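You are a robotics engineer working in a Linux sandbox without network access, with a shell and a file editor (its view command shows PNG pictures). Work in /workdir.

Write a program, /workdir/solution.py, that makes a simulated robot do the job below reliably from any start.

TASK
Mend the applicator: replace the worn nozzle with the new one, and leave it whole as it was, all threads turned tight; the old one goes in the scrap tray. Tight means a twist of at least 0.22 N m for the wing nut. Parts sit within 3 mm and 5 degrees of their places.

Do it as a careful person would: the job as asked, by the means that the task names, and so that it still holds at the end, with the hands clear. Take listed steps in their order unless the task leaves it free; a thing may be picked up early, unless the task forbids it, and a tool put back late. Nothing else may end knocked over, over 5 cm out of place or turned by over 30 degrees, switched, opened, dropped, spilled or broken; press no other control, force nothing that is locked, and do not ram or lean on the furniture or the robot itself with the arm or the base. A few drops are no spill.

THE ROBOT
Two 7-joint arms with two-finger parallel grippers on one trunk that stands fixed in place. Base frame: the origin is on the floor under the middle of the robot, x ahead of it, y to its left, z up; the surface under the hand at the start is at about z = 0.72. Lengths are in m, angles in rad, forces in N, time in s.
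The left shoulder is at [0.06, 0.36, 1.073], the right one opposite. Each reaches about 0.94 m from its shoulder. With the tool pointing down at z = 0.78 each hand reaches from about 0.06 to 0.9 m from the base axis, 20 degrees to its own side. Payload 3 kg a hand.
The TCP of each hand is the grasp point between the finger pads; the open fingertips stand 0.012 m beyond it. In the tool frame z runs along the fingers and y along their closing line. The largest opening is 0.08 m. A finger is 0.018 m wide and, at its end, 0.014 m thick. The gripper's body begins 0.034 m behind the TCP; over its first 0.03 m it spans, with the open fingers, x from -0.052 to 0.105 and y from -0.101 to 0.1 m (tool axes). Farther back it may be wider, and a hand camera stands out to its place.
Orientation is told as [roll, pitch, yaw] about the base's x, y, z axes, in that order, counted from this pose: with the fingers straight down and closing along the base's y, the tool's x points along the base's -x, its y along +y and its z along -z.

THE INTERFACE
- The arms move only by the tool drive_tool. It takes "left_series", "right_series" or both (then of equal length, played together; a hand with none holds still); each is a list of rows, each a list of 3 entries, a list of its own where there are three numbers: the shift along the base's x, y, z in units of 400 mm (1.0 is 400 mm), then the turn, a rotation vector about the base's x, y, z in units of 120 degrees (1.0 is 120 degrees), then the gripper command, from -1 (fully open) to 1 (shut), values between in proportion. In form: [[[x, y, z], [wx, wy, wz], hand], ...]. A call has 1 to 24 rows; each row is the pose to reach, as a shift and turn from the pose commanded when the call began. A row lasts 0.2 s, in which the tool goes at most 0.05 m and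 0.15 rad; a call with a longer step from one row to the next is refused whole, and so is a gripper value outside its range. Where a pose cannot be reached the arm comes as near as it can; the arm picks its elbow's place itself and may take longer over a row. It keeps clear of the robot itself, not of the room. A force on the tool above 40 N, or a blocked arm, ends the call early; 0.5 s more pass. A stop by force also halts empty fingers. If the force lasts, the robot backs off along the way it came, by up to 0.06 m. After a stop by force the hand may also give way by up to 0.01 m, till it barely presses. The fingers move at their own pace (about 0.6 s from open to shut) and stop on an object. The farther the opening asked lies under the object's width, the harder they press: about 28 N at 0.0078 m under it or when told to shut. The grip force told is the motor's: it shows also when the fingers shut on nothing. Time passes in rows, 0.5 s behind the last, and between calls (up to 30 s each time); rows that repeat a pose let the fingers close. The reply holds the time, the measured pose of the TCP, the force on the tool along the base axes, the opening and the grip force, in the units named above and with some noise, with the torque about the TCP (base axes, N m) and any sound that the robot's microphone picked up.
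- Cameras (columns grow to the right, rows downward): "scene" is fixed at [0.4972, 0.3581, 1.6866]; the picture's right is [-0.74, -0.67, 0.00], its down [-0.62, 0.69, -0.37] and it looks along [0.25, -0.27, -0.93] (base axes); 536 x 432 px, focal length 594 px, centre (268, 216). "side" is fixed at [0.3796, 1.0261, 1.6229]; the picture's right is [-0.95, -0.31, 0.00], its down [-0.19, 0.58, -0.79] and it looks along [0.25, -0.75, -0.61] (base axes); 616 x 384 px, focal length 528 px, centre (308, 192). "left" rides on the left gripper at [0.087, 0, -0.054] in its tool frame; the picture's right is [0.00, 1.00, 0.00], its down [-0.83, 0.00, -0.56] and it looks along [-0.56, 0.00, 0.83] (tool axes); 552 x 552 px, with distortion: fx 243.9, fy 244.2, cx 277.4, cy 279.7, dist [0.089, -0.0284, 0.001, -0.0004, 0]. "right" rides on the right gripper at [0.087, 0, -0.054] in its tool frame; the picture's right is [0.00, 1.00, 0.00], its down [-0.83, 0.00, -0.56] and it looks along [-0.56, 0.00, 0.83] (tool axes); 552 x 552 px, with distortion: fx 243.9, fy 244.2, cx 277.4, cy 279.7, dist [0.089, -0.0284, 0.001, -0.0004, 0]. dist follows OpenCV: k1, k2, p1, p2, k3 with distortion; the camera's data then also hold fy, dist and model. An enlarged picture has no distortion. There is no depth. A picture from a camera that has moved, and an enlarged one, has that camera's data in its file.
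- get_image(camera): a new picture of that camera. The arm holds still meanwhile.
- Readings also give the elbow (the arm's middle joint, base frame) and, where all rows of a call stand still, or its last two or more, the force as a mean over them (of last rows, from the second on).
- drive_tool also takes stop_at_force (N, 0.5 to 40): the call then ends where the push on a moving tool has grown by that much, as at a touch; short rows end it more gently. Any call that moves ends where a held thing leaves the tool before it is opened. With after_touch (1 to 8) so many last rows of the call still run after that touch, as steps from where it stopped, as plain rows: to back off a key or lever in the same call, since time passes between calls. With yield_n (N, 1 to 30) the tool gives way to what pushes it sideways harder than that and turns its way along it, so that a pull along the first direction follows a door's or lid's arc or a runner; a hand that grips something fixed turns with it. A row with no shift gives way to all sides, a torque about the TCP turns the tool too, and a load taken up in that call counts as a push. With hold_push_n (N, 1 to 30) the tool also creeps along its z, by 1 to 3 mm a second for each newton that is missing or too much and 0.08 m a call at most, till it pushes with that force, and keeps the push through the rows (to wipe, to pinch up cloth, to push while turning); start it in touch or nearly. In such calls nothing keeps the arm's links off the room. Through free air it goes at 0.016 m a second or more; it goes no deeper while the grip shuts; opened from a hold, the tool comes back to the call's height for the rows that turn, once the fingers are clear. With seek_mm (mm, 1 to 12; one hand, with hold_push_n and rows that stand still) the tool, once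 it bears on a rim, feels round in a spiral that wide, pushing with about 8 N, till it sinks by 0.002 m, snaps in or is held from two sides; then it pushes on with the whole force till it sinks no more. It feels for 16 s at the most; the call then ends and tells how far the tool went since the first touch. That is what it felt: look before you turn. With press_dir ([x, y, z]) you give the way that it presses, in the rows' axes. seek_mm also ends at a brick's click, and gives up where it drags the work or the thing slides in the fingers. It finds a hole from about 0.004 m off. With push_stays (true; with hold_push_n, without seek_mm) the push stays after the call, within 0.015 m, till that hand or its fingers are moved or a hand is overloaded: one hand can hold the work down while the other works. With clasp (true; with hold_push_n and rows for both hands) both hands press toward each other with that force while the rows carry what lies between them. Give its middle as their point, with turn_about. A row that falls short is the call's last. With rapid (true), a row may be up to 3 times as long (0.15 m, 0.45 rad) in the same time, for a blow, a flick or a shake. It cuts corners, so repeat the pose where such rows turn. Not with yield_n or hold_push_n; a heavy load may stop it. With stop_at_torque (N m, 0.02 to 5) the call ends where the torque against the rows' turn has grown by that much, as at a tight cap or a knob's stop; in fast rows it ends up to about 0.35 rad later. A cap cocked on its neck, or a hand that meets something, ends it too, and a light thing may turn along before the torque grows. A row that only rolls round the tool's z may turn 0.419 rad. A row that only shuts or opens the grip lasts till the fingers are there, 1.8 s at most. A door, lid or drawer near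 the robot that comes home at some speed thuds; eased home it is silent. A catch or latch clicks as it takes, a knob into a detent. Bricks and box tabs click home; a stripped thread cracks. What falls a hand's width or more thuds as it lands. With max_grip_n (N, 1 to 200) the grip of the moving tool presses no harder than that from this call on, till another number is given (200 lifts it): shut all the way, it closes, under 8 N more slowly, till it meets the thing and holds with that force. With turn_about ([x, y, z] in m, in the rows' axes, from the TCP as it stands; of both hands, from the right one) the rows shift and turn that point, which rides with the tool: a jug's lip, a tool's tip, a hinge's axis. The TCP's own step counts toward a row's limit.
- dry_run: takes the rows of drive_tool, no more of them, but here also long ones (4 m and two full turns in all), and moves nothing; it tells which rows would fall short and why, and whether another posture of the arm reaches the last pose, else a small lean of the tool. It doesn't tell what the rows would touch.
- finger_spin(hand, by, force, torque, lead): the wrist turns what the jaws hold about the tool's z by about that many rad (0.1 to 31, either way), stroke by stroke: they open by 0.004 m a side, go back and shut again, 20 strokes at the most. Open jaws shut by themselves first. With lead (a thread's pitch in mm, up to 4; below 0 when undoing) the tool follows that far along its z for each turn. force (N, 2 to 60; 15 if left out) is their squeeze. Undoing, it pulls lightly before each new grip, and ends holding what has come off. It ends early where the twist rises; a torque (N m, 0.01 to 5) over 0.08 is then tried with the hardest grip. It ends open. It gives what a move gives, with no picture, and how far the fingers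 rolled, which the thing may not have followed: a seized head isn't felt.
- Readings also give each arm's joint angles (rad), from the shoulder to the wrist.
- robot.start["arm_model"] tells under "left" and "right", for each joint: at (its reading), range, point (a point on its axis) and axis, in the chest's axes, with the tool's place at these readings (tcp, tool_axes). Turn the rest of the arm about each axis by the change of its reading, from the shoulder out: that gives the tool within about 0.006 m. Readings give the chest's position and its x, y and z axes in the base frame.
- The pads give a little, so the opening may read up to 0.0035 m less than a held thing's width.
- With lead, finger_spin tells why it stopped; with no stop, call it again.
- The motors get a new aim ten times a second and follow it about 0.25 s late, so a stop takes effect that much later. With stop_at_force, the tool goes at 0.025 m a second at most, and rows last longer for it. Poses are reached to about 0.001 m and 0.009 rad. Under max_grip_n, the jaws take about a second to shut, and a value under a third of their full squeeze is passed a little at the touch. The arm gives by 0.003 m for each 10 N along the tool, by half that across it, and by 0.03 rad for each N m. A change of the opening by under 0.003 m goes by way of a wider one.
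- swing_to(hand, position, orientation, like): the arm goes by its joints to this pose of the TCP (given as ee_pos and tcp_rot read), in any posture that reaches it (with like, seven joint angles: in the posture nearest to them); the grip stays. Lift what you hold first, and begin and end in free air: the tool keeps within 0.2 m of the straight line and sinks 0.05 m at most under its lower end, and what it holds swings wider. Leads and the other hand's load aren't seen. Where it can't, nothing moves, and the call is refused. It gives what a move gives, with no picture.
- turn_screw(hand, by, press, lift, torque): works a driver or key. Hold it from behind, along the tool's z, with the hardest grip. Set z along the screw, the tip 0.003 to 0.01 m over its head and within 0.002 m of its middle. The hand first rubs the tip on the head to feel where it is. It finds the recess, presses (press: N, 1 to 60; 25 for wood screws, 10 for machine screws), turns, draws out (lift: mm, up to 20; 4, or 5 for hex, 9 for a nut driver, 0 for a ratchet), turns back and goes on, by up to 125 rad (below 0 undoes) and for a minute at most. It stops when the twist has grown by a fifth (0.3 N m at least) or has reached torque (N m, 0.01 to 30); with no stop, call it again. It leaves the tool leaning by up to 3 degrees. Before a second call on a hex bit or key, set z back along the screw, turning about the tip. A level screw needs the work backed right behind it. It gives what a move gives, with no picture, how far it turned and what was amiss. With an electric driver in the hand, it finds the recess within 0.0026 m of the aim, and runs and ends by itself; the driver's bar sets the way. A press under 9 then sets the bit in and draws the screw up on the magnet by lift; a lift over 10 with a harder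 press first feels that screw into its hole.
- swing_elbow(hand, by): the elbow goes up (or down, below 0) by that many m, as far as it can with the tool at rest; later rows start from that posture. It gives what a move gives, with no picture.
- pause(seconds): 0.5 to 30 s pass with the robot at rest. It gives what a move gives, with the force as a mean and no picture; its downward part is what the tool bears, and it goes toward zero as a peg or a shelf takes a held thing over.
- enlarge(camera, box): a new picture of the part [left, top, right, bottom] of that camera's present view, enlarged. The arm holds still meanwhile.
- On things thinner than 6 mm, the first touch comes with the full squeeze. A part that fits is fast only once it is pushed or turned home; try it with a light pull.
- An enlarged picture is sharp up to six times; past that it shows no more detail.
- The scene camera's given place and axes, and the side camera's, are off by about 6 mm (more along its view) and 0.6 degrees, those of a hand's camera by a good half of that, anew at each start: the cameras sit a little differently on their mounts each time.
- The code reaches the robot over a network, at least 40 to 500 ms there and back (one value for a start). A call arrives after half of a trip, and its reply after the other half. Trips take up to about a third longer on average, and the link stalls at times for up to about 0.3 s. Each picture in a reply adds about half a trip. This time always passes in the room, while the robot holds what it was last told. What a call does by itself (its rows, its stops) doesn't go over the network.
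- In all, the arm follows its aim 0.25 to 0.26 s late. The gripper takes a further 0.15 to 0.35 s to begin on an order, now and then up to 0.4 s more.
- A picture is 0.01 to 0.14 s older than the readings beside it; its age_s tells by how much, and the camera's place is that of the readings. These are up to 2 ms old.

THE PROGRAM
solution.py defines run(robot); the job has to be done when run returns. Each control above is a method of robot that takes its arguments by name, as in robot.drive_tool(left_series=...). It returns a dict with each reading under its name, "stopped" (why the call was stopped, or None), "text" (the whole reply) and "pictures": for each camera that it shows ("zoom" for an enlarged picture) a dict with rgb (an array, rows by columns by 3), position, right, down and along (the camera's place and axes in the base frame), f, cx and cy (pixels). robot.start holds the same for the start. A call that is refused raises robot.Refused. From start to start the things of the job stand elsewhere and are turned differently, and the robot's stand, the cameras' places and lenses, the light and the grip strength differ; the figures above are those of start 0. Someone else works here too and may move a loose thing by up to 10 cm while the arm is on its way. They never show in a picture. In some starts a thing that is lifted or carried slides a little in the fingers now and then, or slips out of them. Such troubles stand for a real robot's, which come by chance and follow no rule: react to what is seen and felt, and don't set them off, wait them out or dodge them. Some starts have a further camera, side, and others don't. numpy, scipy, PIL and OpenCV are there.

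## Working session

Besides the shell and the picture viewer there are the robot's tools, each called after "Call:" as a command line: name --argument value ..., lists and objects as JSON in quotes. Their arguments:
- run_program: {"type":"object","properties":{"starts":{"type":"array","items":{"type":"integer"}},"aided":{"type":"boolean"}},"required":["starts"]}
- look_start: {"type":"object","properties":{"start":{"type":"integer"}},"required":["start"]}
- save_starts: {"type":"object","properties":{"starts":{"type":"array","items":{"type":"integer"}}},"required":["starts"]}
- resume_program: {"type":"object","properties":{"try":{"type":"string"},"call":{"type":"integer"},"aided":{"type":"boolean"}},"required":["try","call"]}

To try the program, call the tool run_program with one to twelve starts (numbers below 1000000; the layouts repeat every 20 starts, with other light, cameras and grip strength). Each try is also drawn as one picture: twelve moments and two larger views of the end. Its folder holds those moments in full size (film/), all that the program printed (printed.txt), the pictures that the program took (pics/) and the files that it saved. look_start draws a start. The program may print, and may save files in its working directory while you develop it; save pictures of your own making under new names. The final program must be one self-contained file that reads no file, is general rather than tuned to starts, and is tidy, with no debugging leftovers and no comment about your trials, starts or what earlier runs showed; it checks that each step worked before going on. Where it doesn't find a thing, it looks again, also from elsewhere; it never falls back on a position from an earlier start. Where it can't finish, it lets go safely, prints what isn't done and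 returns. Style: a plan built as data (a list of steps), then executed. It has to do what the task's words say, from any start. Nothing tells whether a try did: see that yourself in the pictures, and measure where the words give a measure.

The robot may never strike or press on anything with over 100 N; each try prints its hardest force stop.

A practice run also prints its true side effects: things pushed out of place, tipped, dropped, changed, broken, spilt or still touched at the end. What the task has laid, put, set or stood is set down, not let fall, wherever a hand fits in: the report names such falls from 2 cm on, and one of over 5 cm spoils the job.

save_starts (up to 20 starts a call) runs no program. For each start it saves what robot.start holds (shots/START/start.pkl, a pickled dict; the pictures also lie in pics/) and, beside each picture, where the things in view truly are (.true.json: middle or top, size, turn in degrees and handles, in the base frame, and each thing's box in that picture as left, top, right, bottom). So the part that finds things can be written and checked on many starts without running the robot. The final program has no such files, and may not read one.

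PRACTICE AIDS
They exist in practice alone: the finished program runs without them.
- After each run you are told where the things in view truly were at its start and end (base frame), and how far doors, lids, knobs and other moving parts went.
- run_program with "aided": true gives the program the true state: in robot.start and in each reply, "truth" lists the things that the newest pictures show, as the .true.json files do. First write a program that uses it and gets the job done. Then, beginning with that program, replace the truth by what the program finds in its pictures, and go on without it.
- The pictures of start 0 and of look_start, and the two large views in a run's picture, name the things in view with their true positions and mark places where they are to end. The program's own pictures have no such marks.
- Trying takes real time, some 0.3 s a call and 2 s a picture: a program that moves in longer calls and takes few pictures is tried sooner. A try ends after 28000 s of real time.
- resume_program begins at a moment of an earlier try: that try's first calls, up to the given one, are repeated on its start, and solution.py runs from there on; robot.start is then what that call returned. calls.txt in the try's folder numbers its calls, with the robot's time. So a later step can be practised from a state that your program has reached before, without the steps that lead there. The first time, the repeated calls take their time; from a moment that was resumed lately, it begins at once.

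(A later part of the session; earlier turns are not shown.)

```bash
cd /workdir; cat src/a_head.py src/b_vision.py
```

```text
"""Replace the worn nozzle of the mortar applicator and put the old one in the scrap tray.

The left hand does the work. Its camera is calibrated on the blue clamp plate; every part is
found by fitting its outline to the pictures, and every move is checked against a height map
of the bench. PLAN, at the end of the file, lists the steps.
"""
from contextlib import suppress
from dataclasses import dataclass, field, replace
from functools import cached_property
from typing import NamedTuple

import cv2
import numpy as np
from scipy import ndimage
from scipy.optimize import least_squares
from scipy.spatial import ConvexHull
from scipy.spatial.transform import Rotation

PI = np.pi
UP = np.array([0.0, 0.0, 1.0])
inv = np.linalg.inv


class Trouble(Exception):
    """A step could not be carried out."""


class OutOfReach(Trouble):
    """The hand fell short of its aim without meeting anything."""


# ---------------------------------------------------------------- poses and shapes

def pose(at=(0, 0, 0), yaw=0.0, pitch=0.0, roll=0.0):
    """A 4x4 pose, turned about the base's x, y and z in that order."""
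    frame = np.eye(4)
    frame[:3, :3] = Rotation.from_euler('xyz', [roll, pitch, yaw]).as_matrix()
    frame[:3, 3] = at
    return frame


def nudge(change):
    """The pose for a shift (first three numbers) and a rotation vector (last three)."""
    frame = np.eye(4)
    frame[:3, :3] = cv2.Rodrigues(np.array(change[3:6], float))[0]
    frame[:3, 3] = change[:3]
    return frame


def shifted(frame, by):
    frame = frame.copy()
    frame[:3, 3] += by
    return frame


def carry(frame, points):
    return np.asarray(points) @ frame[:3, :3].T + frame[:3, 3]


def heading(frame):
    """The yaw of a frame, taken from its y axis (for the hand: the closing line)."""
    return float(np.arctan2(-frame[0, 1], frame[1, 1]))


def lean(frame):
    """The angle between a frame's z axis and the vertical."""
    return float(np.arccos(np.clip(frame[2, 2], -1, 1)))


def tilt_axis(frame):
    """The level line about which a frame is tipped; its x axis if it is upright or upside down."""
    axis = np.cross(UP, frame[:3, 2]) if 1e-6 < lean(frame) < 2.8 else frame[:3, 0] * [1, 1, 0]
    return axis / np.linalg.norm(axis)


def tilted(frame, tilt):
    """The orientation of a frame that is tipped on or back until it leans by tilt."""
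    return nudge([0, 0, 0, *tilt_axis(frame) * (tilt - lean(frame))]) @ shifted(frame, -frame[:3, 3])


def wrap(angle, period=2 * PI):
    return (angle + period / 2) % period - period / 2


def apart(a, b):
    """The level distance between two poses."""
    return float(np.linalg.norm(a[:2, 3] - b[:2, 3]))


def box(xs, ys, zs):
    return np.array([(x, y, z) for x in xs for y in ys for z in zs], float)


def turned(*profile, centre=(0.0, 0.0)):
    """The corners of a convex turned body given by (z, radius) pairs."""
    angles = np.linspace(0, 2 * PI, 28, endpoint=False)
    return np.array([(centre[0] + r * np.cos(a), centre[1] + r * np.sin(a), z)
                     for z, r in profile for a in angles])


def rounded_box(half_x, half_y, radius, zs):
    return np.vstack([turned(*[(z, radius) for z in zs], centre=(sx * (half_x - radius), sy * (half_y - radius)))
                      for sx in (-1, 1) for sy in (-1, 1)])


# ---------------------------------------------------------------- the parts

# A shape is a list of convex pieces. Its frame stands on the middle of its underside, with x
# along the plate's length or the nut's wings. The applicator's frame is that of the seated plate.
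PLATE = [box((-0.072, 0.072), (-0.026, 0.026), (0, 0.012))]
NOZZLE = [turned((0, 0.013), (0.0095, 0.013)),
          turned((0.0095, 0.025), (0.0155, 0.025)),
          turned((0.0155, 0.016), (0.042, 0.016), (0.061, 0.0104))]
NUT = [turned((0, 0.009), (0.0235, 0.009)),
       box((-0.0185, 0.0185), (-0.0037, 0.0037), (0.010, 0.0255))]
TRAY = [rounded_box(0.060, 0.065, 0.008, (0, 0.030))]
TRAY_WALLS = ([box((side * 0.057, side * 0.060), (-0.065, 0.065), (0, 0.030)) for side in (-1, 1)]
              + [box((-0.060, 0.060), (side * 0.062, side * 0.065), (0, 0.030)) for side in (-1, 1)])

BENCH_ABOUT = 0.72      # height of the bench, until it has been measured
PLATE_SEAT = 0.068      # the seated plate's underside above the bench
NOZZLE_SEAT = -0.015    # the following heights count from there
BODY_TOP = -0.006
NUT_SEAT = 0.012
STUD_TOP = 0.026
STUD_SPAN = 0.056       # from the middle to each stud
TRAY_FLOOR = 0.004      # above the bench
THREAD_LEAD = 0.00125 / (2 * PI)    # a nut's rise for each radian

BODY = [box((-0.072, 0.072), (-0.032, 0.032), (-0.018, BODY_TOP)),
        box((-0.055, 0.055), (-0.045, 0.045), (-PLATE_SEAT, -0.058)),
        turned((-PLATE_SEAT, 0.028), (-0.018, 0.028)),
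        box((-0.018, 0.018), (0, 0.068), (-0.056, -0.020))]
STUDS = [turned((BODY_TOP, 0.004), (STUD_TOP, 0.004), centre=(side * STUD_SPAN, 0)) for side in (-1, 1)]


@dataclass(frozen=True, eq=False)
class Kind:
    """How a kind of part looks, lies and is held."""
    shape: list
    colour: str
    rests: tuple = (0.0,)       # tilts about its x axis at which it can lie on the bench
    rights_from: float = 0.22   # the tilt from which it falls back on its foot
    period: float = PI          # the turn about its axis after which it looks the same
    grip_height: float = 0.0    # the TCP above its underside
    grip_pitches: tuple = (0.0,)
    grip_shifts: tuple = ((0.0, 0.0), (0.0, 0.007))     # along its x and upward: where else it can be gripped
    slips: tuple = ()           # the ways of sliding between the pads that its picture tells
    creases: tuple = ()         # faces at whose rim the colour ends when the next face is in shade

    @cached_property
    def corners(self):
        return np.vstack(self.shape)

    @cached_property
    def points(self):
        """Its corners, and points all through it."""
        grid = box(*[np.linspace(low, high, 2 + int((high - low) / 0.004))
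                     for low, high in zip(self.corners.min(0), self.corners.max(0))])
        faces = [ConvexHull(piece).equations for piece in self.shape]
        inside = np.any([(grid @ face[:, :3].T + face[:, 3]).max(1) < 1e-6 for face in faces], axis=0)
        return np.vstack([self.corners, grid[inside]])

    @property
    def middle(self):
        return self.corners[:, 2].max() / 2 * UP

    @property
    def spins(self):
        """The turns about its axis that make no difference."""
        return np.arange(0, 2 * PI - 1e-6, self.period)

    def centre(self, frame):
        return carry(frame, self.middle)

    def bottom(self, frame):
        return carry(frame, self.corners)[:, 2].min()

    def resting(self, frame, xy, level):
        """The pose with this frame's orientation that touches a level, with its middle above xy."""
        return shifted(frame, np.append(xy - self.centre(frame)[:2], level - self.bottom(frame)))

    def settled(self, frame, level):
        """The pose nearest to this one in which it rests on a level."""
        rest = min(self.rests, key=lambda rest: abs(rest - lean(frame)))
        return self.resting(tilted(frame, rest), self.centre(frame)[:2], level)

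    def like(self, frame, other):
        """Of the poses that look the same as this one, the nearest to the other."""
        spins = self.spins if self.period == PI else np.radians(np.arange(360))
        return max((frame @ pose(yaw=spin) for spin in spins), key=lambda spun: (spun[:3, :3] * other[:3, :3]).sum())


@dataclass(eq=False)
class Part:
    name: str
    kind: Kind
    frame: np.ndarray = None    # where it is or, if it is lost, where it was last
    lost: bool = False
    awkward: list = field(default_factory=list)     # poses in which it could not be gripped as usual


# Which of the shifts (0 to 2) and turns (3 to 5) a fit may change.
LEVEL, SHIFTS, FREE = (0, 1, 5), (0, 1, 2), (0, 1, 2, 3, 4, 5)
ALONG_PADS, ACROSS_PADS, IN_PADS, ON_AXIS = (0,), (0, 2), (0, 2, 4), (2, 5)

NOZZLE_PITCHES = tuple(np.radians(np.arange(-60, 61, 7.5)))
NOZZLE_CREASES = (turned((0.0155, 0.025)), turned((0.061, 0.0104)))
NOZZLE_RESTS = (0.0, 0.64, 1.876)
CLAMP_PLATE = Kind(PLATE, 'blue', rights_from=1.1, grip_height=0.014, slips=IN_PADS, creases=(PLATE[0][1::2],),
                   grip_shifts=tuple((shift, 0.0) for shift in (0.0, -0.03, 0.03, -0.058, 0.058)))
WING_NUT = Kind(NUT, 'black', (0.0, PI / 2, PI), grip_height=0.019, slips=ON_AXIS)
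WORN_NOZZLE = Kind(NOZZLE, 'grey', NOZZLE_RESTS, period=PI / 12, grip_height=0.034, grip_pitches=NOZZLE_PITCHES)
NEW_NOZZLE = replace(WORN_NOZZLE, colour='orange', slips=ACROSS_PADS, creases=NOZZLE_CREASES)
SCRAP_TRAY = Kind(TRAY, 'red')


# ---------------------------------------------------------------- pictures

# The rules take a pixel's redness, blueness and lightness (logarithms, counted from the bench
# top's), and whether the applicator's steel lies behind it.
COLOURS = {
    'wood': lambda red, blue, light, steel:
        (np.abs(red + 0.3 * blue) < 0.08) & between(blue, -0.22, 0.10) & (light > -0.7),
    'blue': lambda red, blue, light, steel: blue - red > 0.85,
    'orange': lambda red, blue, light, steel: (red > 0.28) & yellowish(red, blue, light),
    'red': lambda red, blue, light, steel: (red > 0.42) & ~yellowish(red, blue, light),
    'black': lambda red, blue, light, steel:
        between(blue, np.minimum(0.185 + 0.25 * light, 0.19), 0.35 - 0.35 * light.clip(max=0))
        & (red < 0.3) & (~steel | (light < -0.75)),
    'grey': lambda red, blue, light, steel:
        between(blue - 0.05 * light, 0.07, np.where(steel, 0.19, 0.35)) & between(red, -0.22, 0.38) & (light < 0.2),
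}


def between(values, low, high):
    return (values > low) & (values < high)


def yellowish(red, blue, light):
    return blue < np.minimum(-0.12 + 0.25 * light, 0.4 - red).clip(-0.8, -0.12)


def bench_colour(picture):
    """The colour of the bench top, which fills much of this picture."""
    pixels = cv2.blur(picture['rgb'].astype(np.float32), (5, 5))[::4, ::4].reshape(-1, 3) + 1
    red, green, blue = np.log(pixels).T
    tan = pixels[between(red - green, 0.05, 0.35) & between(green - blue, 0.12, 0.5) & (green > np.percentile(green, 40))]
    tints = np.log(tan[:, ::2] / tan[:, 1:2])
    return np.median(tan[np.linalg.norm(tints - np.median(tints, axis=0), axis=1) < 0.06], axis=0)


def finger_pieces(opening):
    """The two fingers in the hand's frame (origin at the TCP, z back toward the wrist)."""
    gap = opening / 2
    finger = np.vstack([box((-0.009, 0.009), (gap, gap + 0.014), (-0.012, 0.009)),
                        box((-0.011, 0.011), (gap + 0.004, gap + 0.026), (0.036,))])
    return [finger, finger * [1, -1, 1]]


def camera_frame(picture):
    """The pose that a picture gives for its camera."""
    axes = np.column_stack([picture[name] for name in ('right', 'down', 'along')])
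    frame = pose(picture['position'])
    frame[:3, :3] = Rotation.from_matrix(axes).as_matrix()
    return frame


def widened(mask, pixels):
    return cv2.dilate(mask.astype(np.uint8), cv2.getStructuringElement(cv2.MORPH_ELLIPSE, (2 * pixels + 1,) * 2)) > 0


def borders(mask):
    return cv2.findContours(mask.astype(np.uint8), cv2.RETR_EXTERNAL, cv2.CHAIN_APPROX_NONE)[0]


def filled(mask):
    return cv2.drawContours(np.zeros(mask.shape, np.uint8), borders(mask), -1, 1, cv2.FILLED) > 0


class View:
    """One picture of the hand camera, and what can be measured in it."""

    def __init__(self, picture, mount, correction, opening, wood):
        self.sharp = (picture['rgb'] * (120 / wood)).astype(np.float32)
        red, green, blue = np.moveaxis(np.log(cv2.GaussianBlur(self.sharp, (0, 0), 0.8) / 120 + 0.04), 2, 0)
        self.tones = red - green, blue - green, np.maximum(np.maximum(red, green), blue)
        self.size = red.shape
        self.steel = np.zeros(self.size, bool)
        self.focal = np.array([picture['f'], picture.get('fy', picture['f'])])
        self.centre = np.array([picture['cx'], picture['cy']]) - 0.5
        self.dist = np.array(picture.get('dist', np.zeros(5)), float)
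        self.told = camera_frame(picture)
        self.hand, self.opening = self.told @ inv(mount), opening
        self.masks, self.lookalikes = {}, {}
        self.correct(correction)

    def correct(self, correction):
        """Apply the camera's correction and mark the pixels that the hand itself hides."""
        self.camera = self.told @ correction
        self.blind = np.ones(self.size, bool)
        self.blind[3:-3, 3:-3] = False
        self.blind |= self.draw(finger_pieces(self.opening), self.hand, grow=4)
        self.blind[int(self.project(carry(self.hand, [(-0.010, 0, 0.033)]))[0, 1]):] = True

    def project(self, points):
        local = (np.asarray(points) - self.camera[:3, 3]) @ self.camera[:3, :3]
        x, y = (local[:, :2] / np.maximum(local[:, 2:], 1e-3)).T
        k1, k2, p1, p2, k3 = self.dist
        r2 = np.minimum(x * x + y * y, 2.8)
        radial = 1 + r2 * (k1 + r2 * (k2 + r2 * k3))
        bent = np.column_stack([x * radial + 2 * p1 * x * y + p2 * (r2 + 2 * x * x),
                                y * radial + p1 * (r2 + 2 * y * y) + 2 * p2 * x * y])
        return np.clip(bent * self.focal + self.centre, -5000, 5000)

    def distance(self, point):
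        """How far a point is from the camera; a metre more if it is out of sight."""
        return np.linalg.norm(point - self.camera[:3, 3]) + 1 - self.at(~self.blind, [point])[0]

    def straighten(self, pixels):
        """Pixels as points on the ideal image plane at distance 1."""
        matrix = np.array([[self.focal[0], 0, self.centre[0]], [0, self.focal[1], self.centre[1]], [0, 0, 1]])
        return cv2.undistortPoints(np.array(pixels, float).reshape(-1, 1, 2), matrix, self.dist).reshape(-1, 2)

    def draw(self, shape, frame, grow=0):
        """The pixels that a shape covers, with a rim of so many more."""
        canvas = np.zeros(self.size, np.uint8)
        for piece in shape:
            hull = cv2.convexHull(np.round(self.project(carry(frame, piece)) * 16).astype(np.int32))
            cv2.fillConvexPoly(canvas, hull, 1, shift=4)
            if grow:
                cv2.polylines(canvas, [hull], True, 1, thickness=2 * grow, shift=4)
        return canvas > 0

    def at(self, mask, points):
        """A mask's values where these points show; zero outside the picture."""
        cols, rows = np.round(self.project(points)).astype(int).T
        inside = between(rows, -1, self.size[0]) & between(cols, -1, self.size[1])
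        return mask[rows * inside, cols * inside] * inside

    def cover(self, solids, kind, frame):
        """The pixels where these (shape, frame) pairs may hide a part."""
        pieces = [carry(where, piece) for shape, where in solids for piece in shape]
        eye, farthest = self.camera[:3, 3], kind.centre(frame)
        return self.draw([piece for piece in pieces if piece[:, 2].max() > kind.bottom(frame) + 0.003
                          and np.min((piece - farthest) @ (farthest - eye)) < 0], np.eye(4), grow=1)

    def blind_to(self, colour):
        """The pixels that tell nothing about a colour: the hand's, and those of known things that resemble it."""
        return self.blind | self.lookalikes.get(colour, False)

    def mask(self, colour):
        """The pixels of a colour, without specks."""
        if colour not in self.masks:
            found = COLOURS[colour](*self.tones, self.steel).astype(np.uint8)
            found = cv2.morphologyEx(found, cv2.MORPH_CLOSE, np.ones((3, 3)))
            self.masks[colour] = cv2.morphologyEx(found, cv2.MORPH_OPEN, np.ones((3, 3))) > 0
        return self.masks[colour] & ~self.blind_to(colour)

    def edge(self, kind, frame, reach, most=240):
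        """Straightened points on the border of a part's colour near its outline, finer than a pixel."""
        near = self.draw(kind.shape, frame, grow=reach)
        contours = [c[:, 0] for c in borders(self.mask(kind.colour) & near) if len(c) >= 12]
        if not contours:
            return np.zeros((0, 2))
        points = np.vstack(contours)
        along = np.vstack([np.roll(c, -3, axis=0) - np.roll(c, 3, axis=0) for c in contours])
        keep = np.flatnonzero(~widened(self.blind_to(kind.colour) | ~near, 2)[points[:, 1], points[:, 0]] & along.any(1))
        if len(keep) < 8:
            return np.zeros((0, 2))
        keep = keep[::1 + len(keep) // most]
        outward = along[keep, ::-1] * [-1, 1] / np.linalg.norm(along[keep], axis=1, keepdims=True)
        points = points[keep] + 0.5 * outward
        steps = np.linspace(-2.5, 2.5, 11)
        for _ in range(2):
            across = (points[:, None] + steps[:, None] * outward[:, None]).astype(np.float32)
            profile = cv2.remap(self.sharp, across[..., 0], across[..., 1], cv2.INTER_LINEAR)
            contrast = profile[:, :1] - profile[:, -1:]
            share = ((profile - profile[:, -1:]) * contrast).sum(2) / ((contrast ** 2).sum(2) + 1)
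            width = (share[:, 1:] + share[:, :-1]).sum(1) / 2 * (steps[1] - steps[0])
            points += np.clip(steps[0] + width, -1.2, 1.2)[:, None] * outward
        return self.straighten(points)

    def gaps(self, edge, kind, frame, camera=None):
        """How far, in pixels, straightened edge points lie from a part's outline or nearest crease."""
        camera = self.camera if camera is None else camera

        def outside(piece):
            local = (carry(frame, piece) - camera[:3, 3]) @ camera[:3, :3]
            flat = local[:, :2] / np.maximum(local[:, 2:], 5e-3)
            hull = flat[cv2.convexHull(flat.astype(np.float32), returnPoints=False)[:, 0]]
            sides = np.roll(hull, -1, axis=0) - hull
            normals = sides[:, ::-1] * [1, -1] / (np.linalg.norm(sides, axis=1, keepdims=True) + 1e-12)
            return (edge @ normals.T - (hull * normals).sum(1)).max(1)

        gaps = np.min([outside(piece) for piece in kind.shape], axis=0)
        for other in map(outside, kind.creases):
            gaps = np.where(np.abs(other) < np.abs(gaps), other, gaps)
        return gaps * self.focal[0]


# ---------------------------------------------------------------- finding parts

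TYPICAL_CHANGE = np.array([0.001] * 3 + [0.03] * 3)


def fit(kind, frame, views, axes=LEVEL, yaw=0.0):
    """Move a pose along the given axes (level ones, turned by yaw) until its outline fits the views."""
    axes = list(axes)
    for reach, tolerance in ((16, 4.0), (7, 0.8)):
        edges = [view.edge(kind, frame, reach) for view in views]
        about = pose(kind.centre(frame), yaw)
        local = inv(about) @ frame

        def moved(steps):
            change = np.zeros(6)
            change[axes] = steps * TYPICAL_CHANGE[axes]
            return about @ nudge(change) @ local

        def misfit(steps):
            return np.concatenate([view.gaps(edge, kind, moved(steps)) for view, edge in zip(views, edges)]
                                  + [0.3 * steps])

        frame = moved(least_squares(misfit, np.zeros(len(axes)), loss='cauchy', f_scale=tolerance, max_nfev=15).x)
    return frame


def roughness(kind, frame, views):
    """How far, in pixels, the colour's border lies from a pose's outline; strays count little."""
    gaps = np.concatenate([view.gaps(view.edge(kind, frame, 16), kind, frame) for view in views])
    return float(np.minimum(np.abs(gaps), 3.0).mean()) if len(gaps) > 20 else 3.0


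def agreement(kind, frame, views, solids=()):
    """The overlap (0 to 1) of a pose's outline with the part's colour; less if little of it is in sight."""
    both = either = in_sight = 0
    for view in views:
        clear = ~view.blind_to(kind.colour)
        share = view.at(clear, carry(frame, kind.points[::5])).mean()
        if share < 0.2:
            continue
        drawn = view.draw(kind.shape, frame) & clear
        near = view.draw(kind.shape, frame, grow=3 + int(0.2 * np.sqrt(drawn.sum())))
        seen = filled(view.mask(kind.colour) & near) & clear
        unhidden = drawn & (seen | ~view.cover(solids, kind, frame))
        both += np.count_nonzero(drawn & seen)
        either += np.count_nonzero(unhidden | seen)
        in_sight += share * unhidden.sum() / max(drawn.sum(), 1)
    return both / max(either, 100) * min(in_sight / min(0.45 * len(views), 1.3), 1)


def seen_in_hand(kind, frame, view, axes):
    """A gripped part's pose: the expected one, unless the picture plainly shows it elsewhere."""
    starts = [shifted(frame, view.hand[:3, 0] * off) for off in ((-0.004, 0.0, 0.004) if 0 in axes else (0.0,))]
    best = min((fit(kind, start, [view], axes, heading(view.hand)) for start in starts),
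               key=lambda other: roughness(kind, other, [view]))
    plainly = roughness(kind, best, [view]) < 0.75 * roughness(kind, frame, [view]) - 0.1
    near = np.linalg.norm(kind.centre(best) - kind.centre(frame)) < 0.02
    return best if plainly and near else frame


SPACE = np.stack(np.mgrid[0.46:0.98:0.006, -0.40:0.56:0.006, 0.004:0.15:0.006], axis=-1) + BENCH_ABOUT * UP


def clumps(kind, views, solids, empty):
    """The middles of the likeliest places, in the empty part of SPACE, where the views show a part's colour."""
    points, votes = SPACE[empty], np.zeros(empty.shape)
    for view in views:
        shown = widened(filled(view.mask(kind.colour)), 1)
        unknown = np.any([view.blind_to(kind.colour)] + [view.draw(shape, frame) for shape, frame in solids], axis=0)
        votes[empty] += view.at(np.where(shown, 1, np.where(unknown, 0, -2)), points)
    votes = np.clip(votes - 1, 0, 3)
    radius = np.linalg.norm(kind.corners - kind.middle, axis=1).max()
    for _ in range(4):
        density = ndimage.gaussian_filter(votes, radius / 0.018, mode='constant')
        if density.max() < 0.01:
            return
        centre = SPACE.reshape(-1, 3)[density.argmax()]
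        for _ in range(3):
            ball = np.linalg.norm(SPACE - centre, axis=3) < 1.2 * radius
            centre = np.average(SPACE[ball], axis=0, weights=votes[ball] + 1e-6)
        votes[ball] = 0
        yield centre


def guesses(kind, views, centre, rests):
    """For each way of lying, a few poses at this centre that start from the one most filled with colour."""
    def filling(frame):
        return sum(view.at(view.mask(kind.colour), carry(frame, kind.points[::3])).mean() for view in views)

    for rest in rests:
        yaws = np.arange(0, 2 * PI if 0 < rest < PI else kind.period, PI / 8)
        frames = [pose(centre, yaw, roll=rest) @ pose(-kind.middle) for yaw in yaws]
        yield from frames[np.argmax([filling(frame) for frame in frames]) % 4::4]


def locate(kind, views, solids, level, centre, fallen):
    """(agreement, pose) pairs, best first, for a part near a centre.

    A part that has not fallen stands upright on the level; a fallen one may lie anyhow and on anything.
    """
    def scored(frames, doubt=0.0):
        return best_first((agreement(kind, frame, views, solids) - doubt, frame) for frame in frames)

    frames = guesses(kind, views, centre, kind.rests if fallen else (0.0,))
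    if not fallen:
        return scored(fit(kind, frame, views) for _, frame in scored(kind.settled(f, level) for f in frames)[:2])
    loose = scored(fit(kind, frame, views, FREE) for _, frame in scored(frames))
    loose = scored((fit(kind, fit(kind, frame, views, FREE), views, FREE) for _, frame in loose[:4]), 0.035)
    return best_first(loose + scored(fit(kind, kind.settled(frame, level), views) for _, frame in loose) + scored(
        (fit(kind, kind.settled(frame, kind.bottom(frame)), views, (0, 1, 2, 5)) for _, frame in loose), 0.02))


def best_first(pairs):
    return sorted(pairs, key=lambda pair: -pair[0])


def calibrate(views, plate):
    """The plate's pose at its known height, and the camera's correction, from views all round it."""
    edges = [view.edge(CLAMP_PLATE, plate, 14, most=400) for view in views]
    scale = np.array([0.001, 0.001, 0.01] + [0.001] * 3 + [0.004] * 3)

    def poses(steps):
        x, y, yaw, *correction = steps * scale
        return plate @ pose((x, y, 0), yaw), nudge(correction)

    def misfit(steps):
        frame, correction = poses(steps)
        return np.concatenate([view.gaps(edge, CLAMP_PLATE, frame, view.told @ correction)
                               for view, edge in zip(views, edges)] + [0.3 * steps[3:]])

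    steps = np.zeros(9)
    for tolerance in (4.0, 1.0, 0.4):
        steps = least_squares(misfit, steps, loss='cauchy', f_scale=tolerance, max_nfev=30).x
    return poses(steps)
```

```bash
cd /workdir; cat src/c_bench.py src/d_arm.py
```

```text
# ---------------------------------------------------------------- the height map

def surface_points(xs, ys, z, spacing=0.008):
    """Points spread over a level rectangle."""
    return box(*[np.linspace(low, high, 2 + int((high - low) / spacing)) for low, high in (xs, ys)], (z,))


HAND_BODY = np.vstack([surface_points((-0.032, 0.032), (-0.102, 0.102), 0.034),
                       surface_points((-0.064, 0.040), (-0.025, 0.025), 0.038),
                       surface_points((-0.080, 0.052), (-0.025, 0.025), 0.044),
                       surface_points((-0.096, -0.080), (-0.025, 0.025), 0.049),
                       surface_points((-0.108, 0.055), (-0.030, 0.030), 0.064, 0.02),
                       turned((0.10, 0.06), (0.15, 0.06), (0.20, 0.07))])
WRIST = np.vstack([turned((-0.06, 0.035), (-0.025, 0.065))[::2], -0.07 * UP])


def hand_points(opening):
    """Points on the hand's underside, in its own frame, with the room that the fingertips need to close."""
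    gap = opening / 2
    finger = np.vstack([surface_points((-0.009, 0.009), (gap - 0.004, gap + 0.014), -0.012),
                        surface_points((-0.010, 0.010), (gap, gap + 0.020), 0.009),
                        surface_points((-0.011, 0.011), (gap, gap + 0.026), 0.022)])
    return np.vstack([HAND_BODY, finger, finger * [1, -1, 1]])


class Grip(NamedTuple):
    frame: np.ndarray   # the hand's pose in the part's frame
    width: float        # of the part between the pads
    opening: float      # of the fingers on their way down
    extra: float        # a cost for being askew, end to end, off the middle or shallow


def grips_at(kind, hands, plays=(0.017,)):
    """The Grips for these hand poses in a part's frame, the fingers being wider than the part by one of the plays."""
    for hand in hands:
        x, y, z = carry(inv(hand), kind.points).T
        pinched, passed = y[(np.abs(x) < 0.009) & (z > -0.0105)], y[(np.abs(x) < 0.014) & (z > -0.014)]
        if len(pinched) < 8 or z.max() > 0.032:
            continue
        middle = (pinched.min() + pinched.max()) / 2
        line = np.abs(hand[:3, 1])
        skew = np.arccos(min(line.max() if kind.period == PI else max(line[2], np.hypot(*line[:2])), 1))
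        extra = 4 * skew + 3 * line[2] + 25 * abs(hand[0, 3]) + 100 * max(0.006 - z.max(), 0)
        for play in plays:
            opening = 2 * np.abs(passed - middle).max() + play
            if opening < 0.086:
                yield Grip(hand @ pose((0, middle, 0)), np.ptp(pinched), min(opening, 0.08), extra + 150 * (0.017 - play))


def usual_grips(kind):
    """The ways to hold an upright part so that its pose in the hand is well known."""
    return list(grips_at(kind, [pose(UP * kind.grip_height, spin, pitch)
                                for spin in kind.spins for pitch in kind.grip_pitches]))


def makeshift_grips(kind, frame):
    """Ways to get hold of a part in any pose, the fingers closing on a level line."""
    x, y, _ = tilt_axis(frame)
    hands = [pose(carry(frame, (shift, 0, kind.grip_height)) + UP * lift, np.arctan2(y, x) + yaw, pitch)
             for shift, lift in kind.grip_shifts for yaw in np.arange(16) * PI / 8
             for pitch in np.radians([-34, -24, -12, 0, 12, 24, 35, 44, 52])]
    points = hand_points(0.0)
    lacks = [max(kind.bottom(frame) + 0.002 - carry(hand, points)[:, 2].min(), 0) for hand in hands]
    hands = [inv(frame) @ shifted(hand, UP * lack) for hand, lack in zip(hands, lacks)]
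    return list(grips_at(kind, hands, (0.017, 0.007)))


def presses(kind, frame):
    """Ways to set the shut fingertips on top of a part, as Grips."""
    points = carry(frame, kind.points)
    top = points[points[:, 2] > points[:, 2].max() - 0.003].mean(0)
    return [Grip(inv(frame) @ pose(top, yaw, pitch) @ pose((-0.006 * np.sign(pitch), aside, 0.012)), 0.0, 0.0,
                 abs(pitch) + 80 * abs(aside))
            for yaw in np.arange(16) * PI / 8 for pitch in np.radians([-24, -6, 0, 6, 24, 44])
            for aside in (-0.009, 0.0, 0.009)]


def wood_mask(view):
    """The pixels that surely show the bench top."""
    other = cv2.medianBlur((~COLOURS['wood'](*view.tones, view.steel)).astype(np.uint8), 3) | view.blind
    return widened(~widened(other, 5), 4)


class Bench:
    """Where the bench is bare, and how tall the things on it are at most."""
    CELL = 0.005
    CORNER = np.array([0.35, -0.50])
    CELLS = (150, 260)
    WALL, SLOPE = 0.04, 1.8     # above a wall of this height, a broad thing rises at this slope at most

    def __init__(self, views, level, solids):
        """Carve away the space through which the bench top shows; leave out the known solids."""
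        self.level = level
        self.spots = self.CORNER + self.CELL * np.moveaxis(np.indices(self.CELLS), 0, 2)
        wood = [wood_mask(view) for view in views]
        tall, footing = np.zeros(self.CELLS), None
        for height in np.arange(0.002, 0.2, 0.008):
            asked = (tall > height - 0.004) | (height < self.WALL)
            points = np.column_stack([self.spots[asked], np.full(asked.sum(), level + height)])
            asked[asked] = ~np.any([view.at(mask, points) for view, mask in zip(views, wood)], axis=0)
            tall[asked] = height + 0.008
            footing = asked if footing is None else footing
        pieces, _ = ndimage.label(ndimage.binary_opening(~footing, iterations=2))
        top = pieces == 1 + np.argmax(np.bincount(pieces.ravel())[1:])
        specks, _ = ndimage.label(footing)
        footing &= np.bincount(specks.ravel())[specks] > 8
        known = widened(self.painted(np.zeros(self.CELLS), solids) > 0, 3)
        inward = self.CELL * ndimage.distance_transform_edt(ndimage.binary_closing(footing & ~known, iterations=2))
        broad = self.CELL * ndimage.distance_transform_edt(inward < 0.06) < 0.09
        slim = np.interp(ndimage.maximum_filter(inward, 9), [0.008, 0.015], [self.WALL, 0.11])
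        tall = np.minimum(tall, np.where(broad, self.WALL + self.SLOPE * inward, slim))
        tall = np.where(known | ~widened(footing, 4), 0, tall)
        self.off = ~np.maximum.accumulate(top, axis=0)
        self.ground = level + np.where(self.off, 0.02, tall)

    def painted(self, heights, solids):
        """A height map with these (shape, frame) pairs standing on it."""
        for shape, frame in solids:
            for piece in shape:
                points = carry(frame, piece)
                cells = np.round((points[:, 1::-1] - self.CORNER[::-1]) / self.CELL * 16).astype(np.int32)
                cover = cv2.fillConvexPoly(np.zeros(self.CELLS, np.uint8), cv2.convexHull(cells), 1, shift=4)
                heights = np.where(cover, np.maximum(heights, points[:, 2].max()), heights)
        return heights

    def padded(self, solids, pad):
        """The heights with the solids, and everything wider by pad."""
        size = 2 * round(pad / self.CELL) + 1
        return cv2.dilate(self.painted(self.ground, solids), cv2.getStructuringElement(cv2.MORPH_ELLIPSE, (size, size)))

    def lookup(self, grid, points):
        cells = np.clip(np.round((points[..., :2] - self.CORNER) / self.CELL).astype(int), 0, np.array(self.CELLS) - 1)
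        return grid[cells[..., 0], cells[..., 1]]

    def room(self, heights, frames, points, wrists):
        """For each frame, the least height above the map of its points and of the wrist that goes with it."""
        placed = np.concatenate([points @ frames[:, :3, :3].transpose(0, 2, 1) + frames[:, None, :3, 3],
                                 WRIST + wrists[:, None]], axis=1)
        return (placed[..., 2] - self.lookup(heights, placed)).min(1)


# ---------------------------------------------------------------- an arm

class Aim(NamedTuple):
    """A pose of the hand with its opening. The yaw is not wrapped: the wrist cannot go right round."""
    x: float
    y: float
    z: float
    yaw: float = 0.0
    pitch: float = 0.0
    roll: float = 0.0
    opening: float = 0.08

    @property
    def frame(self):
        return pose(self[:3], self.yaw, self.pitch, self.roll)

    def but(self, **changes):
        return self._replace(**changes)

    def raised(self, by):
        return self._replace(z=self.z + by)


class Arm:
    """Moves one hand to absolute aims and keeps track of the pose last commanded."""
    ROWS = 24
    SHORT = 'the hand fell short of its aim'
    GIVE = np.array([0.00015, 0.00015, 0.0003])     # m for each N
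    WRIST_MIDDLE, WRIST_PLAY = -0.785, 2.5          # the hand's yaw, counted from the arm's bearing
    UPPER_ARM, FOREARM, REACH = 0.3265, 0.3925, 0.94

    def __init__(self, robot, side):
        self.robot, self.side = robot, side
        start = robot.start
        self.shoulder = np.add(start['chest position'], start['arm_model'][side]['point'][1])
        self.aim, self.home = Aim(0, 0, 0), Aim(*(self.shoulder + (0.45, -0.05, -0.05)))
        self.read(start)
        self.aim, self.first_joints = self.at, self.joints

    def read(self, reply):
        def reading(name):
            return reply[f'{self.side}_{name}']
        roll, pitch, yaw = reading('tcp_rot')
        yaw = self.aim.yaw + wrap(yaw - self.aim.yaw)
        self.at = Aim(*reading('ee_pos'), yaw, pitch, roll, reading('grip_width'))
        self.joints = np.array(reading('joint angles'))
        self.force = np.array(reading('wrist_force'))
        self.twist = reading('wrist_torque')[2]
        self.stopped = reply['stopped']
        self.emptied = 'left the tool' in (self.stopped or '')

    def bearing(self, at):
        """The direction of a place from the shoulder."""
        return np.arctan2(at[..., 1] - self.shoulder[1], at[..., 0] - self.shoulder[0])

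    def aim_for(self, frame, opening):
        roll, pitch, yaw = Rotation.from_matrix(frame[:3, :3]).as_euler('xyz')
        middle = self.bearing(frame[:3, 3]) + self.WRIST_MIDDLE
        return Aim(*frame[:3, 3], middle + wrap(yaw - middle), pitch, roll, opening)

    def wrists(self, frames):
        """Where the wrist is for each of these hand poses: behind the hand, and aside toward the shoulder."""
        axes = frames[:, :3, 2]
        behind = frames[:, :3, 3] + 0.207 * axes
        aside = np.cross(axes, np.cross(self.shoulder - behind, axes))
        return behind + 0.088 * aside / (np.linalg.norm(aside, axis=1, keepdims=True) + 1e-9)

    def spare_reach(self, frames):
        """How much nearer than its full stretch the arm holds each of these hand poses."""
        return self.UPPER_ARM + self.FOREARM - np.linalg.norm(self.wrists(frames) - self.shoulder, axis=1)

    def wrist_bend(self, frames):
        """By how much the hand points farther back than the forearm does, the elbow being up."""
        span = self.wrists(frames) - self.shoulder
        length, out = np.linalg.norm(span, axis=1), np.linalg.norm(span[:, :2], axis=1)
        cosine = (length ** 2 + self.FOREARM ** 2 - self.UPPER_ARM ** 2) / (2 * self.FOREARM * length)
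        dip = np.arctan2(-span[:, 2], out) + np.arccos(np.clip(cosine, -1, 1)) + 0.212
        return PI / 2 + np.arctan2((frames[:, :2, 2] * span[:, :2]).sum(1) / out, frames[:, 2, 2]) - dip

    def within_reach(self, aim):
        """The aim, drawn toward the shoulder if the arm would have to stretch for it."""
        short = max(0.014 - self.spare_reach(aim.frame[None])[0], 0)
        bearing = self.bearing(np.array(aim[:3]))
        return aim.but(x=aim.x - short * np.cos(bearing), y=aim.y - short * np.sin(bearing))

    def strain(self, frames):
        """How awkward these hand poses are for the arm; from about 10 on they are out of its range."""
        spare = self.spare_reach(frames)
        yaw = np.arctan2(-frames[:, 0, 1], frames[:, 1, 1]) - self.bearing(frames[:, :3, 3])
        return (np.interp(spare, [-0.1, 0.004, 0.010, 0.030], [100, 10, 0.5, 0])
                + 20 * (np.abs(wrap(yaw - self.WRIST_MIDDLE)) > self.WRIST_PLAY) + 0.05 * np.abs(wrap(yaw))
                + np.interp(np.arccos(np.clip(frames[:, 2, 2], -1, 1)), [0, 1.1, 1.25, PI], [0, 1.1, 20, 100])
                + np.interp(self.wrist_bend(frames), [-0.46, -0.42, -0.25], [20, 1, 0]) + 20 * np.abs(frames[:, 2, 1]))

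    def move(self, *aims, step=0.04, turn=0.14, hold=0, **guards):
        """Go straight from aim to aim. Returns whether one of the given guards ended the move."""
        path = [np.array(self.aim)]
        for aim in aims:
            start, change = path[-1], np.array(aim) - path[-1]
            count = max(np.linalg.norm(change[:3]) / step, np.abs(change[3:6]).sum() / turn, 1)
            path += [start + change * share for share in np.linspace(0, 1, int(np.ceil(count)) + 1)[1:]]
        path = path[1:] + [path[-1]] * hold
        for rows in np.array_split(np.array(path), np.ceil(len(path) / self.ROWS)):
            self.drive([Aim(*row) for row in rows], guards)
            if self.stopped == self.SHORT:
                raise OutOfReach(self.SHORT)
            if self.emptied or self.stopped and not guards:
                raise Trouble(f'a move was stopped ({self.stopped})')
            if self.stopped:
                return True
        return False

    def drive(self, aims, guards):
        """One call of drive_tool."""
        origin, spin, rows = self.aim, np.zeros(3), []
        for aim in aims:
            turn = Rotation.from_matrix(aim.frame[:3, :3] @ origin.frame[:3, :3].T).as_rotvec()
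            other_way = turn * (1 - 2 * PI / max(np.linalg.norm(turn), 1e-9))
            spin = min(turn, other_way, key=lambda way: np.linalg.norm(way - spin))
            rows.append([(np.subtract(aim[:3], origin[:3]) / 0.4).tolist(), (spin / np.radians(120)).tolist(),
                         float(np.clip(1 - aim.opening / 0.04, -1, 1))])
        self.aim = aims[-1]
        try:
            self.read(self.robot.drive_tool(**{f'{self.side}_series': rows}, **guards))
        except self.robot.Refused as reason:
            self.aim = origin
            raise Trouble(f'a move was refused ({reason})')
        aim, felt = np.array(self.aim), np.array(self.at.but(opening=self.aim.opening))
        felt[:3] -= self.GIVE * self.force
        if 'hold_push_n' in guards:
            aim[:3] = felt[:3]
        elif self.stopped and 'the measured one' in self.stopped:
            aim = np.array(self.at.but(opening=self.aim.opening))
        elif self.stopped:
            aim = np.where(np.abs(aim - felt) > 0.0015, felt, aim)
        elif np.linalg.norm(felt[:3] - aim[:3]) > 0.006 or np.abs(felt - aim)[3:6].max() > 0.15:
            aim, self.stopped = felt, self.SHORT
        elif np.linalg.norm(self.force) < 3 and abs(self.twist) < 0.15:
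            aim += 0.25 * (felt - aim)
        self.aim = Aim(*aim)

    @property
    def wound_up(self):
        """Whether the joints that turn the upper arm have drifted toward their ends."""
        return np.abs(self.joints - self.first_joints)[[0, 2]].max() > 2.0

    def unwind(self, aim):
        """Swing to an aim in free air, in a posture like the first."""
        try:
            reply = self.robot.swing_to(hand=self.side, position=list(aim[:3]), like=self.first_joints.tolist(),
                                        orientation=[aim.roll, aim.pitch, aim.yaw])
        except self.robot.Refused as reason:
            raise Trouble(f'a swing was refused ({reason})')
        self.aim = aim
        self.read(reply)
        self.aim = self.at.but(opening=aim.opening)

    def set_opening(self, opening):
        self.move(self.aim.but(opening=opening))

    def lower(self, z, step=0.002):
        """Go down to z, or till something is touched. Returns whether it was."""
        return self.move(self.aim.but(z=z), step=step, stop_at_force=4)
```

```bash
cd /workdir; sed -n 1,270p src/e_job.py
```

```text
# ---------------------------------------------------------------- looking

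SURE = 0.75         # least agreement of outline and colour for a part to count as seen
SURE_ALL_ROUND = 0.69   # the same, for close views from all sides


class Watcher:
    """What the left hand knows of the bench, how it gets about and how it looks for things."""

    def __init__(self, robot):
        self.robot = robot
        self.arm = Arm(robot, 'left')
        self.mount = inv(self.arm.at.frame) @ camera_frame(robot.start['pictures']['left'])
        self.correction = np.eye(4)
        self.wood = self.applicator = self.bench = None
        self.parts = {}
        self.seats = {}                 # where the applicator's parts belong
        self.held = self.grip = None    # the part in the hand, and the hand's pose in its frame
        self.width = 0.0                # the opening at which it was gripped
        self.firm = False               # whether its pose in the hand is well known
        self.bumps = []                 # hand poses that met something unforeseen or were out of reach

    # What is where.

    @property
    def level(self):
        return self.applicator[2, 3] - PLATE_SEAT

    def solids(self, without=None):
        """The applicator and the parts that lie about, as (shape, frame) pairs."""
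        return [(BODY + STUDS, self.applicator)] + [
            (part.kind.shape, part.frame) for part in self.parts.values()
            if part.frame is not None and not part.lost and part not in (without, self.held)]

    def obstacles(self, without=None):
        """The solids, with the tray open at the top."""
        return [(TRAY_WALLS if shape is TRAY else shape, frame) for shape, frame in self.solids(without)]

    def in_the_way(self, part):
        """Whatever may hide a part."""
        held = [] if self.held in (None, part) else [(self.held.kind.shape, self.held.frame)]
        return self.obstacles(without=part) + held

    def review_hold(self):
        """Bring the held part's pose up to date. Returns what has gone wrong with it, if anything."""
        part, opening = self.held, self.arm.at.opening
        if not part:
            return None
        part.frame = self.arm.at.frame @ inv(self.grip)
        if self.arm.emptied or opening < (0.63 * self.width if self.firm else 0.003):
            self.held, part.lost = None, True
            return f'the {part.name} slipped out of the fingers'
        if self.firm and opening < self.width - 0.003:
            part.frame = shifted(part.frame, -0.02 * UP)
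            self.grip, self.firm = inv(part.frame) @ self.arm.at.frame, False
            return f'the {part.name} has slid far down in the fingers'
        return None

    def check_hold(self):
        if mishap := self.review_hold():
            raise Trouble(mishap)

    # Getting about.

    def room_under(self, aims, pad):
        """For each aim, how far the hand and its load could sink before they meet something."""
        points = hand_points(self.arm.at.opening if self.held else max(aim.opening for aim in aims))
        if self.held:
            points = np.vstack([points, carry(inv(self.grip), self.held.kind.points)])
        frames = np.array([aim.frame for aim in aims])
        return self.bench.room(self.bench.padded(self.obstacles(), pad), frames, points, self.arm.wrists(frames))

    def travel(self, goal):
        """Go to an aim, just high enough to clear everything; where the map shows no room, by feel."""
        if self.arm.wound_up:
            self.rise(0.3)
            self.arm.unwind(self.arm.home.but(opening=self.arm.aim.opening))
        start = self.arm.aim
        change = np.subtract(goal, start)
        count = int(max(np.linalg.norm(change[:2]) / 0.035, np.abs(change[3:6]).sum() / 0.13)) + 1
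        line = [self.arm.within_reach(Aim(*(start + change * share))) for share in np.arange(1, count) / count]
        line = [start, *(aim.but(z=min(start.z, goal.z)) if self.held else aim for aim in line), goal]
        if np.linalg.norm(change[:2]) > 0.006 or np.abs(change[3:6]).sum() > 0.1:
            margin = 0.012 if not self.held else 0.018 if self.firm else 0.035
            need = np.array([aim.z for aim in line]) + np.maximum(margin - self.room_under(line, 0.02), 0)
            need = ndimage.maximum_filter1d(need, 3)
            need = np.minimum(np.maximum.accumulate(need), np.maximum.accumulate(need[::-1])[::-1])
            line = [aim.but(z=z) for aim, z in zip(line, need)]
            line.insert(1, line[0])
        lack = max(0.002 - self.room_under([goal], 0.005)[0], 0)
        line[-1] = goal.but(z=max(line[-1].z, goal.z + lack))
        try:
            for leg in (line[:1], line[1:], [goal.raised(lack)]) if self.held else (line + [goal.raised(lack)],):
                self.arm.move(*leg, step=0.018 if self.held else 0.045, hold=1)
                self.check_hold()
        except Trouble:
            if self.arm.stopped and not self.arm.emptied:
                self.bumps.append(goal.frame)
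            raise
        if lack:
            self.descend(goal)

    def descend(self, goal):
        """Lower the hand to an aim, feeling for anything in its way."""
        touched = self.arm.move(goal, step=0.005, stop_at_force=5)
        self.check_hold()
        if touched and self.arm.at.z > goal.z + 0.003:
            self.bumps.append(goal.frame)
            raise Trouble('the hand met something on its way down')

    # Seeing.

    def look(self):
        picture = self.robot.get_image(camera='left')['pictures']['left']
        if self.wood is None:
            self.wood = bench_colour(picture)
        view = View(picture, self.mount, self.correction, self.arm.at.opening, self.wood)
        if self.applicator is not None:
            self.mark_known(view)
        return view

    def mark_known(self, view):
        """Note where the applicator's steel shows in a view, and the parts that could be taken for others."""
        plate = self.parts['clamp plate']
        view.steel = view.draw(BODY + STUDS, self.applicator, grow=2)
        if not plate.lost and plate.frame[2, 3] > self.applicator[2, 3] - 0.01:
            view.steel &= ~view.draw(PLATE, plate.frame)
        for colour, other in (('black', 'grey'), ('grey', 'black')):
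            view.lookalikes[colour] = np.zeros(view.size, bool)
            for part in self.parts.values():
                if part.kind.colour == other and not part.lost:
                    view.lookalikes[colour] |= view.draw(part.kind.shape, part.frame, grow=2)

    def views_round(self, xy, height):
        """Pictures of a place from four sides, from this height above the bench or as low as there is room."""
        arm, views = self.arm, []
        yaws = arm.bearing(xy) + np.array([-2.8, -1.35, 0.1, 1.55])
        for yaw in yaws if arm.aim.yaw < yaws.mean() else yaws[::-1]:
            x, y = xy - 0.3 * (height - 0.07) * np.array([np.cos(yaw), np.sin(yaw)])
            aim = arm.within_reach(Aim(x, y, self.level + height, yaw, opening=0.0 if self.held else 0.08))
            with suppress(OutOfReach):
                self.travel(arm.within_reach(aim.raised(max(0.018 - self.room_under([aim], 0.02)[0], 0))))
            views.append(self.look())
        return views

    def confirm(self, part, views, axes=LEVEL):
        """Whether the part shows about where it is thought to be; if so, its pose is renewed."""
        frame = fit(part.kind, part.frame, views, axes)
        seen = agreement(part.kind, frame, views, self.in_the_way(part)) > SURE
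        if seen:
            part.frame = frame
        return seen

    def sightings(self, part, views, centres, fallen):
        """(agreement, pose) pairs for a part near these centres, best first; none off the bench or on its twin."""
        kind, found = part.kind, []
        for centre in centres:
            nearest = sorted(views, key=lambda view: view.distance(centre))[:5 if fallen else 8]
            found += locate(kind, nearest, self.in_the_way(part), self.level, centre, fallen)
        twins = [kind.centre(frame) for shape, frame in self.solids(without=part) if shape is kind.shape]
        return best_first((score, frame) for score, frame in found
                          if all(np.linalg.norm(kind.centre(frame) - twin) > 0.015 for twin in twins)
                          and not (self.bench and self.bench.lookup(self.bench.off, kind.centre(frame))))

    def likely_places(self, part, views):
        """Where these views show a part's colour in what should be empty space, close above a footing."""
        bench, heights, size = self.bench, SPACE[..., 2], np.ptp(part.kind.corners[:, 1:], axis=0).max()
        empty = between(heights, self.level, self.level + size)
        if part.frame is not None:
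            ground = np.where(bench.ground > self.level + 0.03, bench.ground, self.level)
            ground = bench.painted(ground, self.obstacles(without=part))
            ceiling = ndimage.maximum_filter(ground, 9) + size
            empty = (between(heights, bench.lookup(ground, SPACE), bench.lookup(ceiling, SPACE))
                     & ~bench.lookup(widened(bench.off, 1), SPACE))
        empty &= np.linalg.norm(SPACE - self.arm.shoulder, axis=3) < self.arm.REACH
        return clumps(part.kind, views, self.in_the_way(part), empty)

    def examine(self, part, frame):
        """Whether a part shows from close by about at this pose, however it lies there; if so, its pose is renewed."""
        kind, centre = part.kind, part.kind.centre(frame)
        views = self.views_round(centre[:2], carry(frame, kind.corners)[:, 2].max() - self.level + 0.05)
        found = self.sightings(part, views, [centre], kind is not SCRAP_TRAY)
        part.lost = not found or found[0][0] < SURE_ALL_ROUND
        if not part.lost:
            part.frame = found[0][1] if part.frame is None else kind.like(found[0][1], part.frame)
        return not part.lost

    def search(self, part):
        """Find a part: first round the place where it was, then all over the bench."""
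        kind = part.kind
        x, y = self.applicator[:2, 3]
        places = [(x - 0.06, y), (x - 0.08, y - 0.18), (x + 0.05, y - 0.28), (x - 0.08, y + 0.13), (x + 0.08, y - 0.08)]
        if part.frame is not None:
            places.insert(0, kind.centre(part.frame)[:2])
        seat = [kind.centre(self.seats[part.name]) + 0.004 * UP] if part.name in self.seats else []
        part.lost, views, tried = True, [], []

        def untried(centre):
            return all(np.linalg.norm(centre - other) > 0.015 for other in tried)

        while places and len(tried) < 12:
            self.rise(0.19)
            views += self.views_round(np.array(places.pop(0)), 0.19)
            hunches = []
            for centre in filter(untried, [*self.likely_places(part, views), *seat]):
                hunches += self.sightings(part, views, [centre], kind is not SCRAP_TRAY)[:1]
                if hunches and hunches[-1][0] > SURE:
                    break
            for score, frame in best_first(hunches)[:2]:
                if score > 0.5 and untried(kind.centre(frame)):
                    tried.append(kind.centre(frame))
                    self.rise(0.19)
                    if self.examine(part, frame):
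                        return
                    if score > SURE:    # it has been moved since these views were taken
                        views, places = [], [tried[-1][:2], *places]
                        break
        raise Trouble(f'the {part.name} is nowhere to be seen')

    def rise(self, height):
        """Go straight up, if the hand is not that high above the bench."""
        aim = self.arm.aim
        if aim.z < self.level + height - 0.02:
            self.arm.move(self.arm.within_reach(aim.but(z=self.level + height)), step=0.018 if self.held else 0.04)
            self.check_hold()


# ---------------------------------------------------------------- fetching and putting

HOVER = 0.055       # the hand looks at a part from this far above its grip
CRAMPED = 7.0       # the cost from which the map shows no room for the hand
HOPELESS = 20.0     # the cost from which a grip is not even tried by feel
OUT = 100.0


class Move(NamedTuple):
    cost: float
    crowding: float     # the share of the cost that is due to the hand's pose as it grips
    grip: Grip
    place: np.ndarray


class Worker(Watcher):
    """Chooses grips and places, and moves parts with them. Places are (pose, extra cost) pairs."""

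    def __init__(self, robot):
        super().__init__(robot)
        self.reserved = {}      # for a part, the (shape, frame) of the room that is kept free for it

    # Choosing.

    def kept_free(self, part):
        return [room for other, room in self.reserved.items() if other is not part]

    def cost_function(self, part, kept_free=()):
        """A function that tells how bad hand poses at a part are, for lack of room or of reach."""
        obstacles = [*self.obstacles(without=part), *kept_free]
        maps = [(self.bench.padded(obstacles, pad), weight) for pad, weight in ((0.0, 8), (0.005, 2), (0.015, 0.8))]

        def crowding(frames, points, maps):
            wrists = self.arm.wrists(frames)
            return sum(weight * np.interp(self.bench.room(heights, frames, points, wrists),
                                          [-0.05, -0.004, 0.002], [2, 1, 0]) for heights, weight in maps)

        def cost(frames, opening, extra=0.0, limit=OUT):
            """The costs with the extra ones; OUT for all but the likeliest few under the limit."""
            strain, points = self.arm.strain(frames), hand_points(opening)
            known = extra + np.where(strain < 10, strain, OUT)
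```

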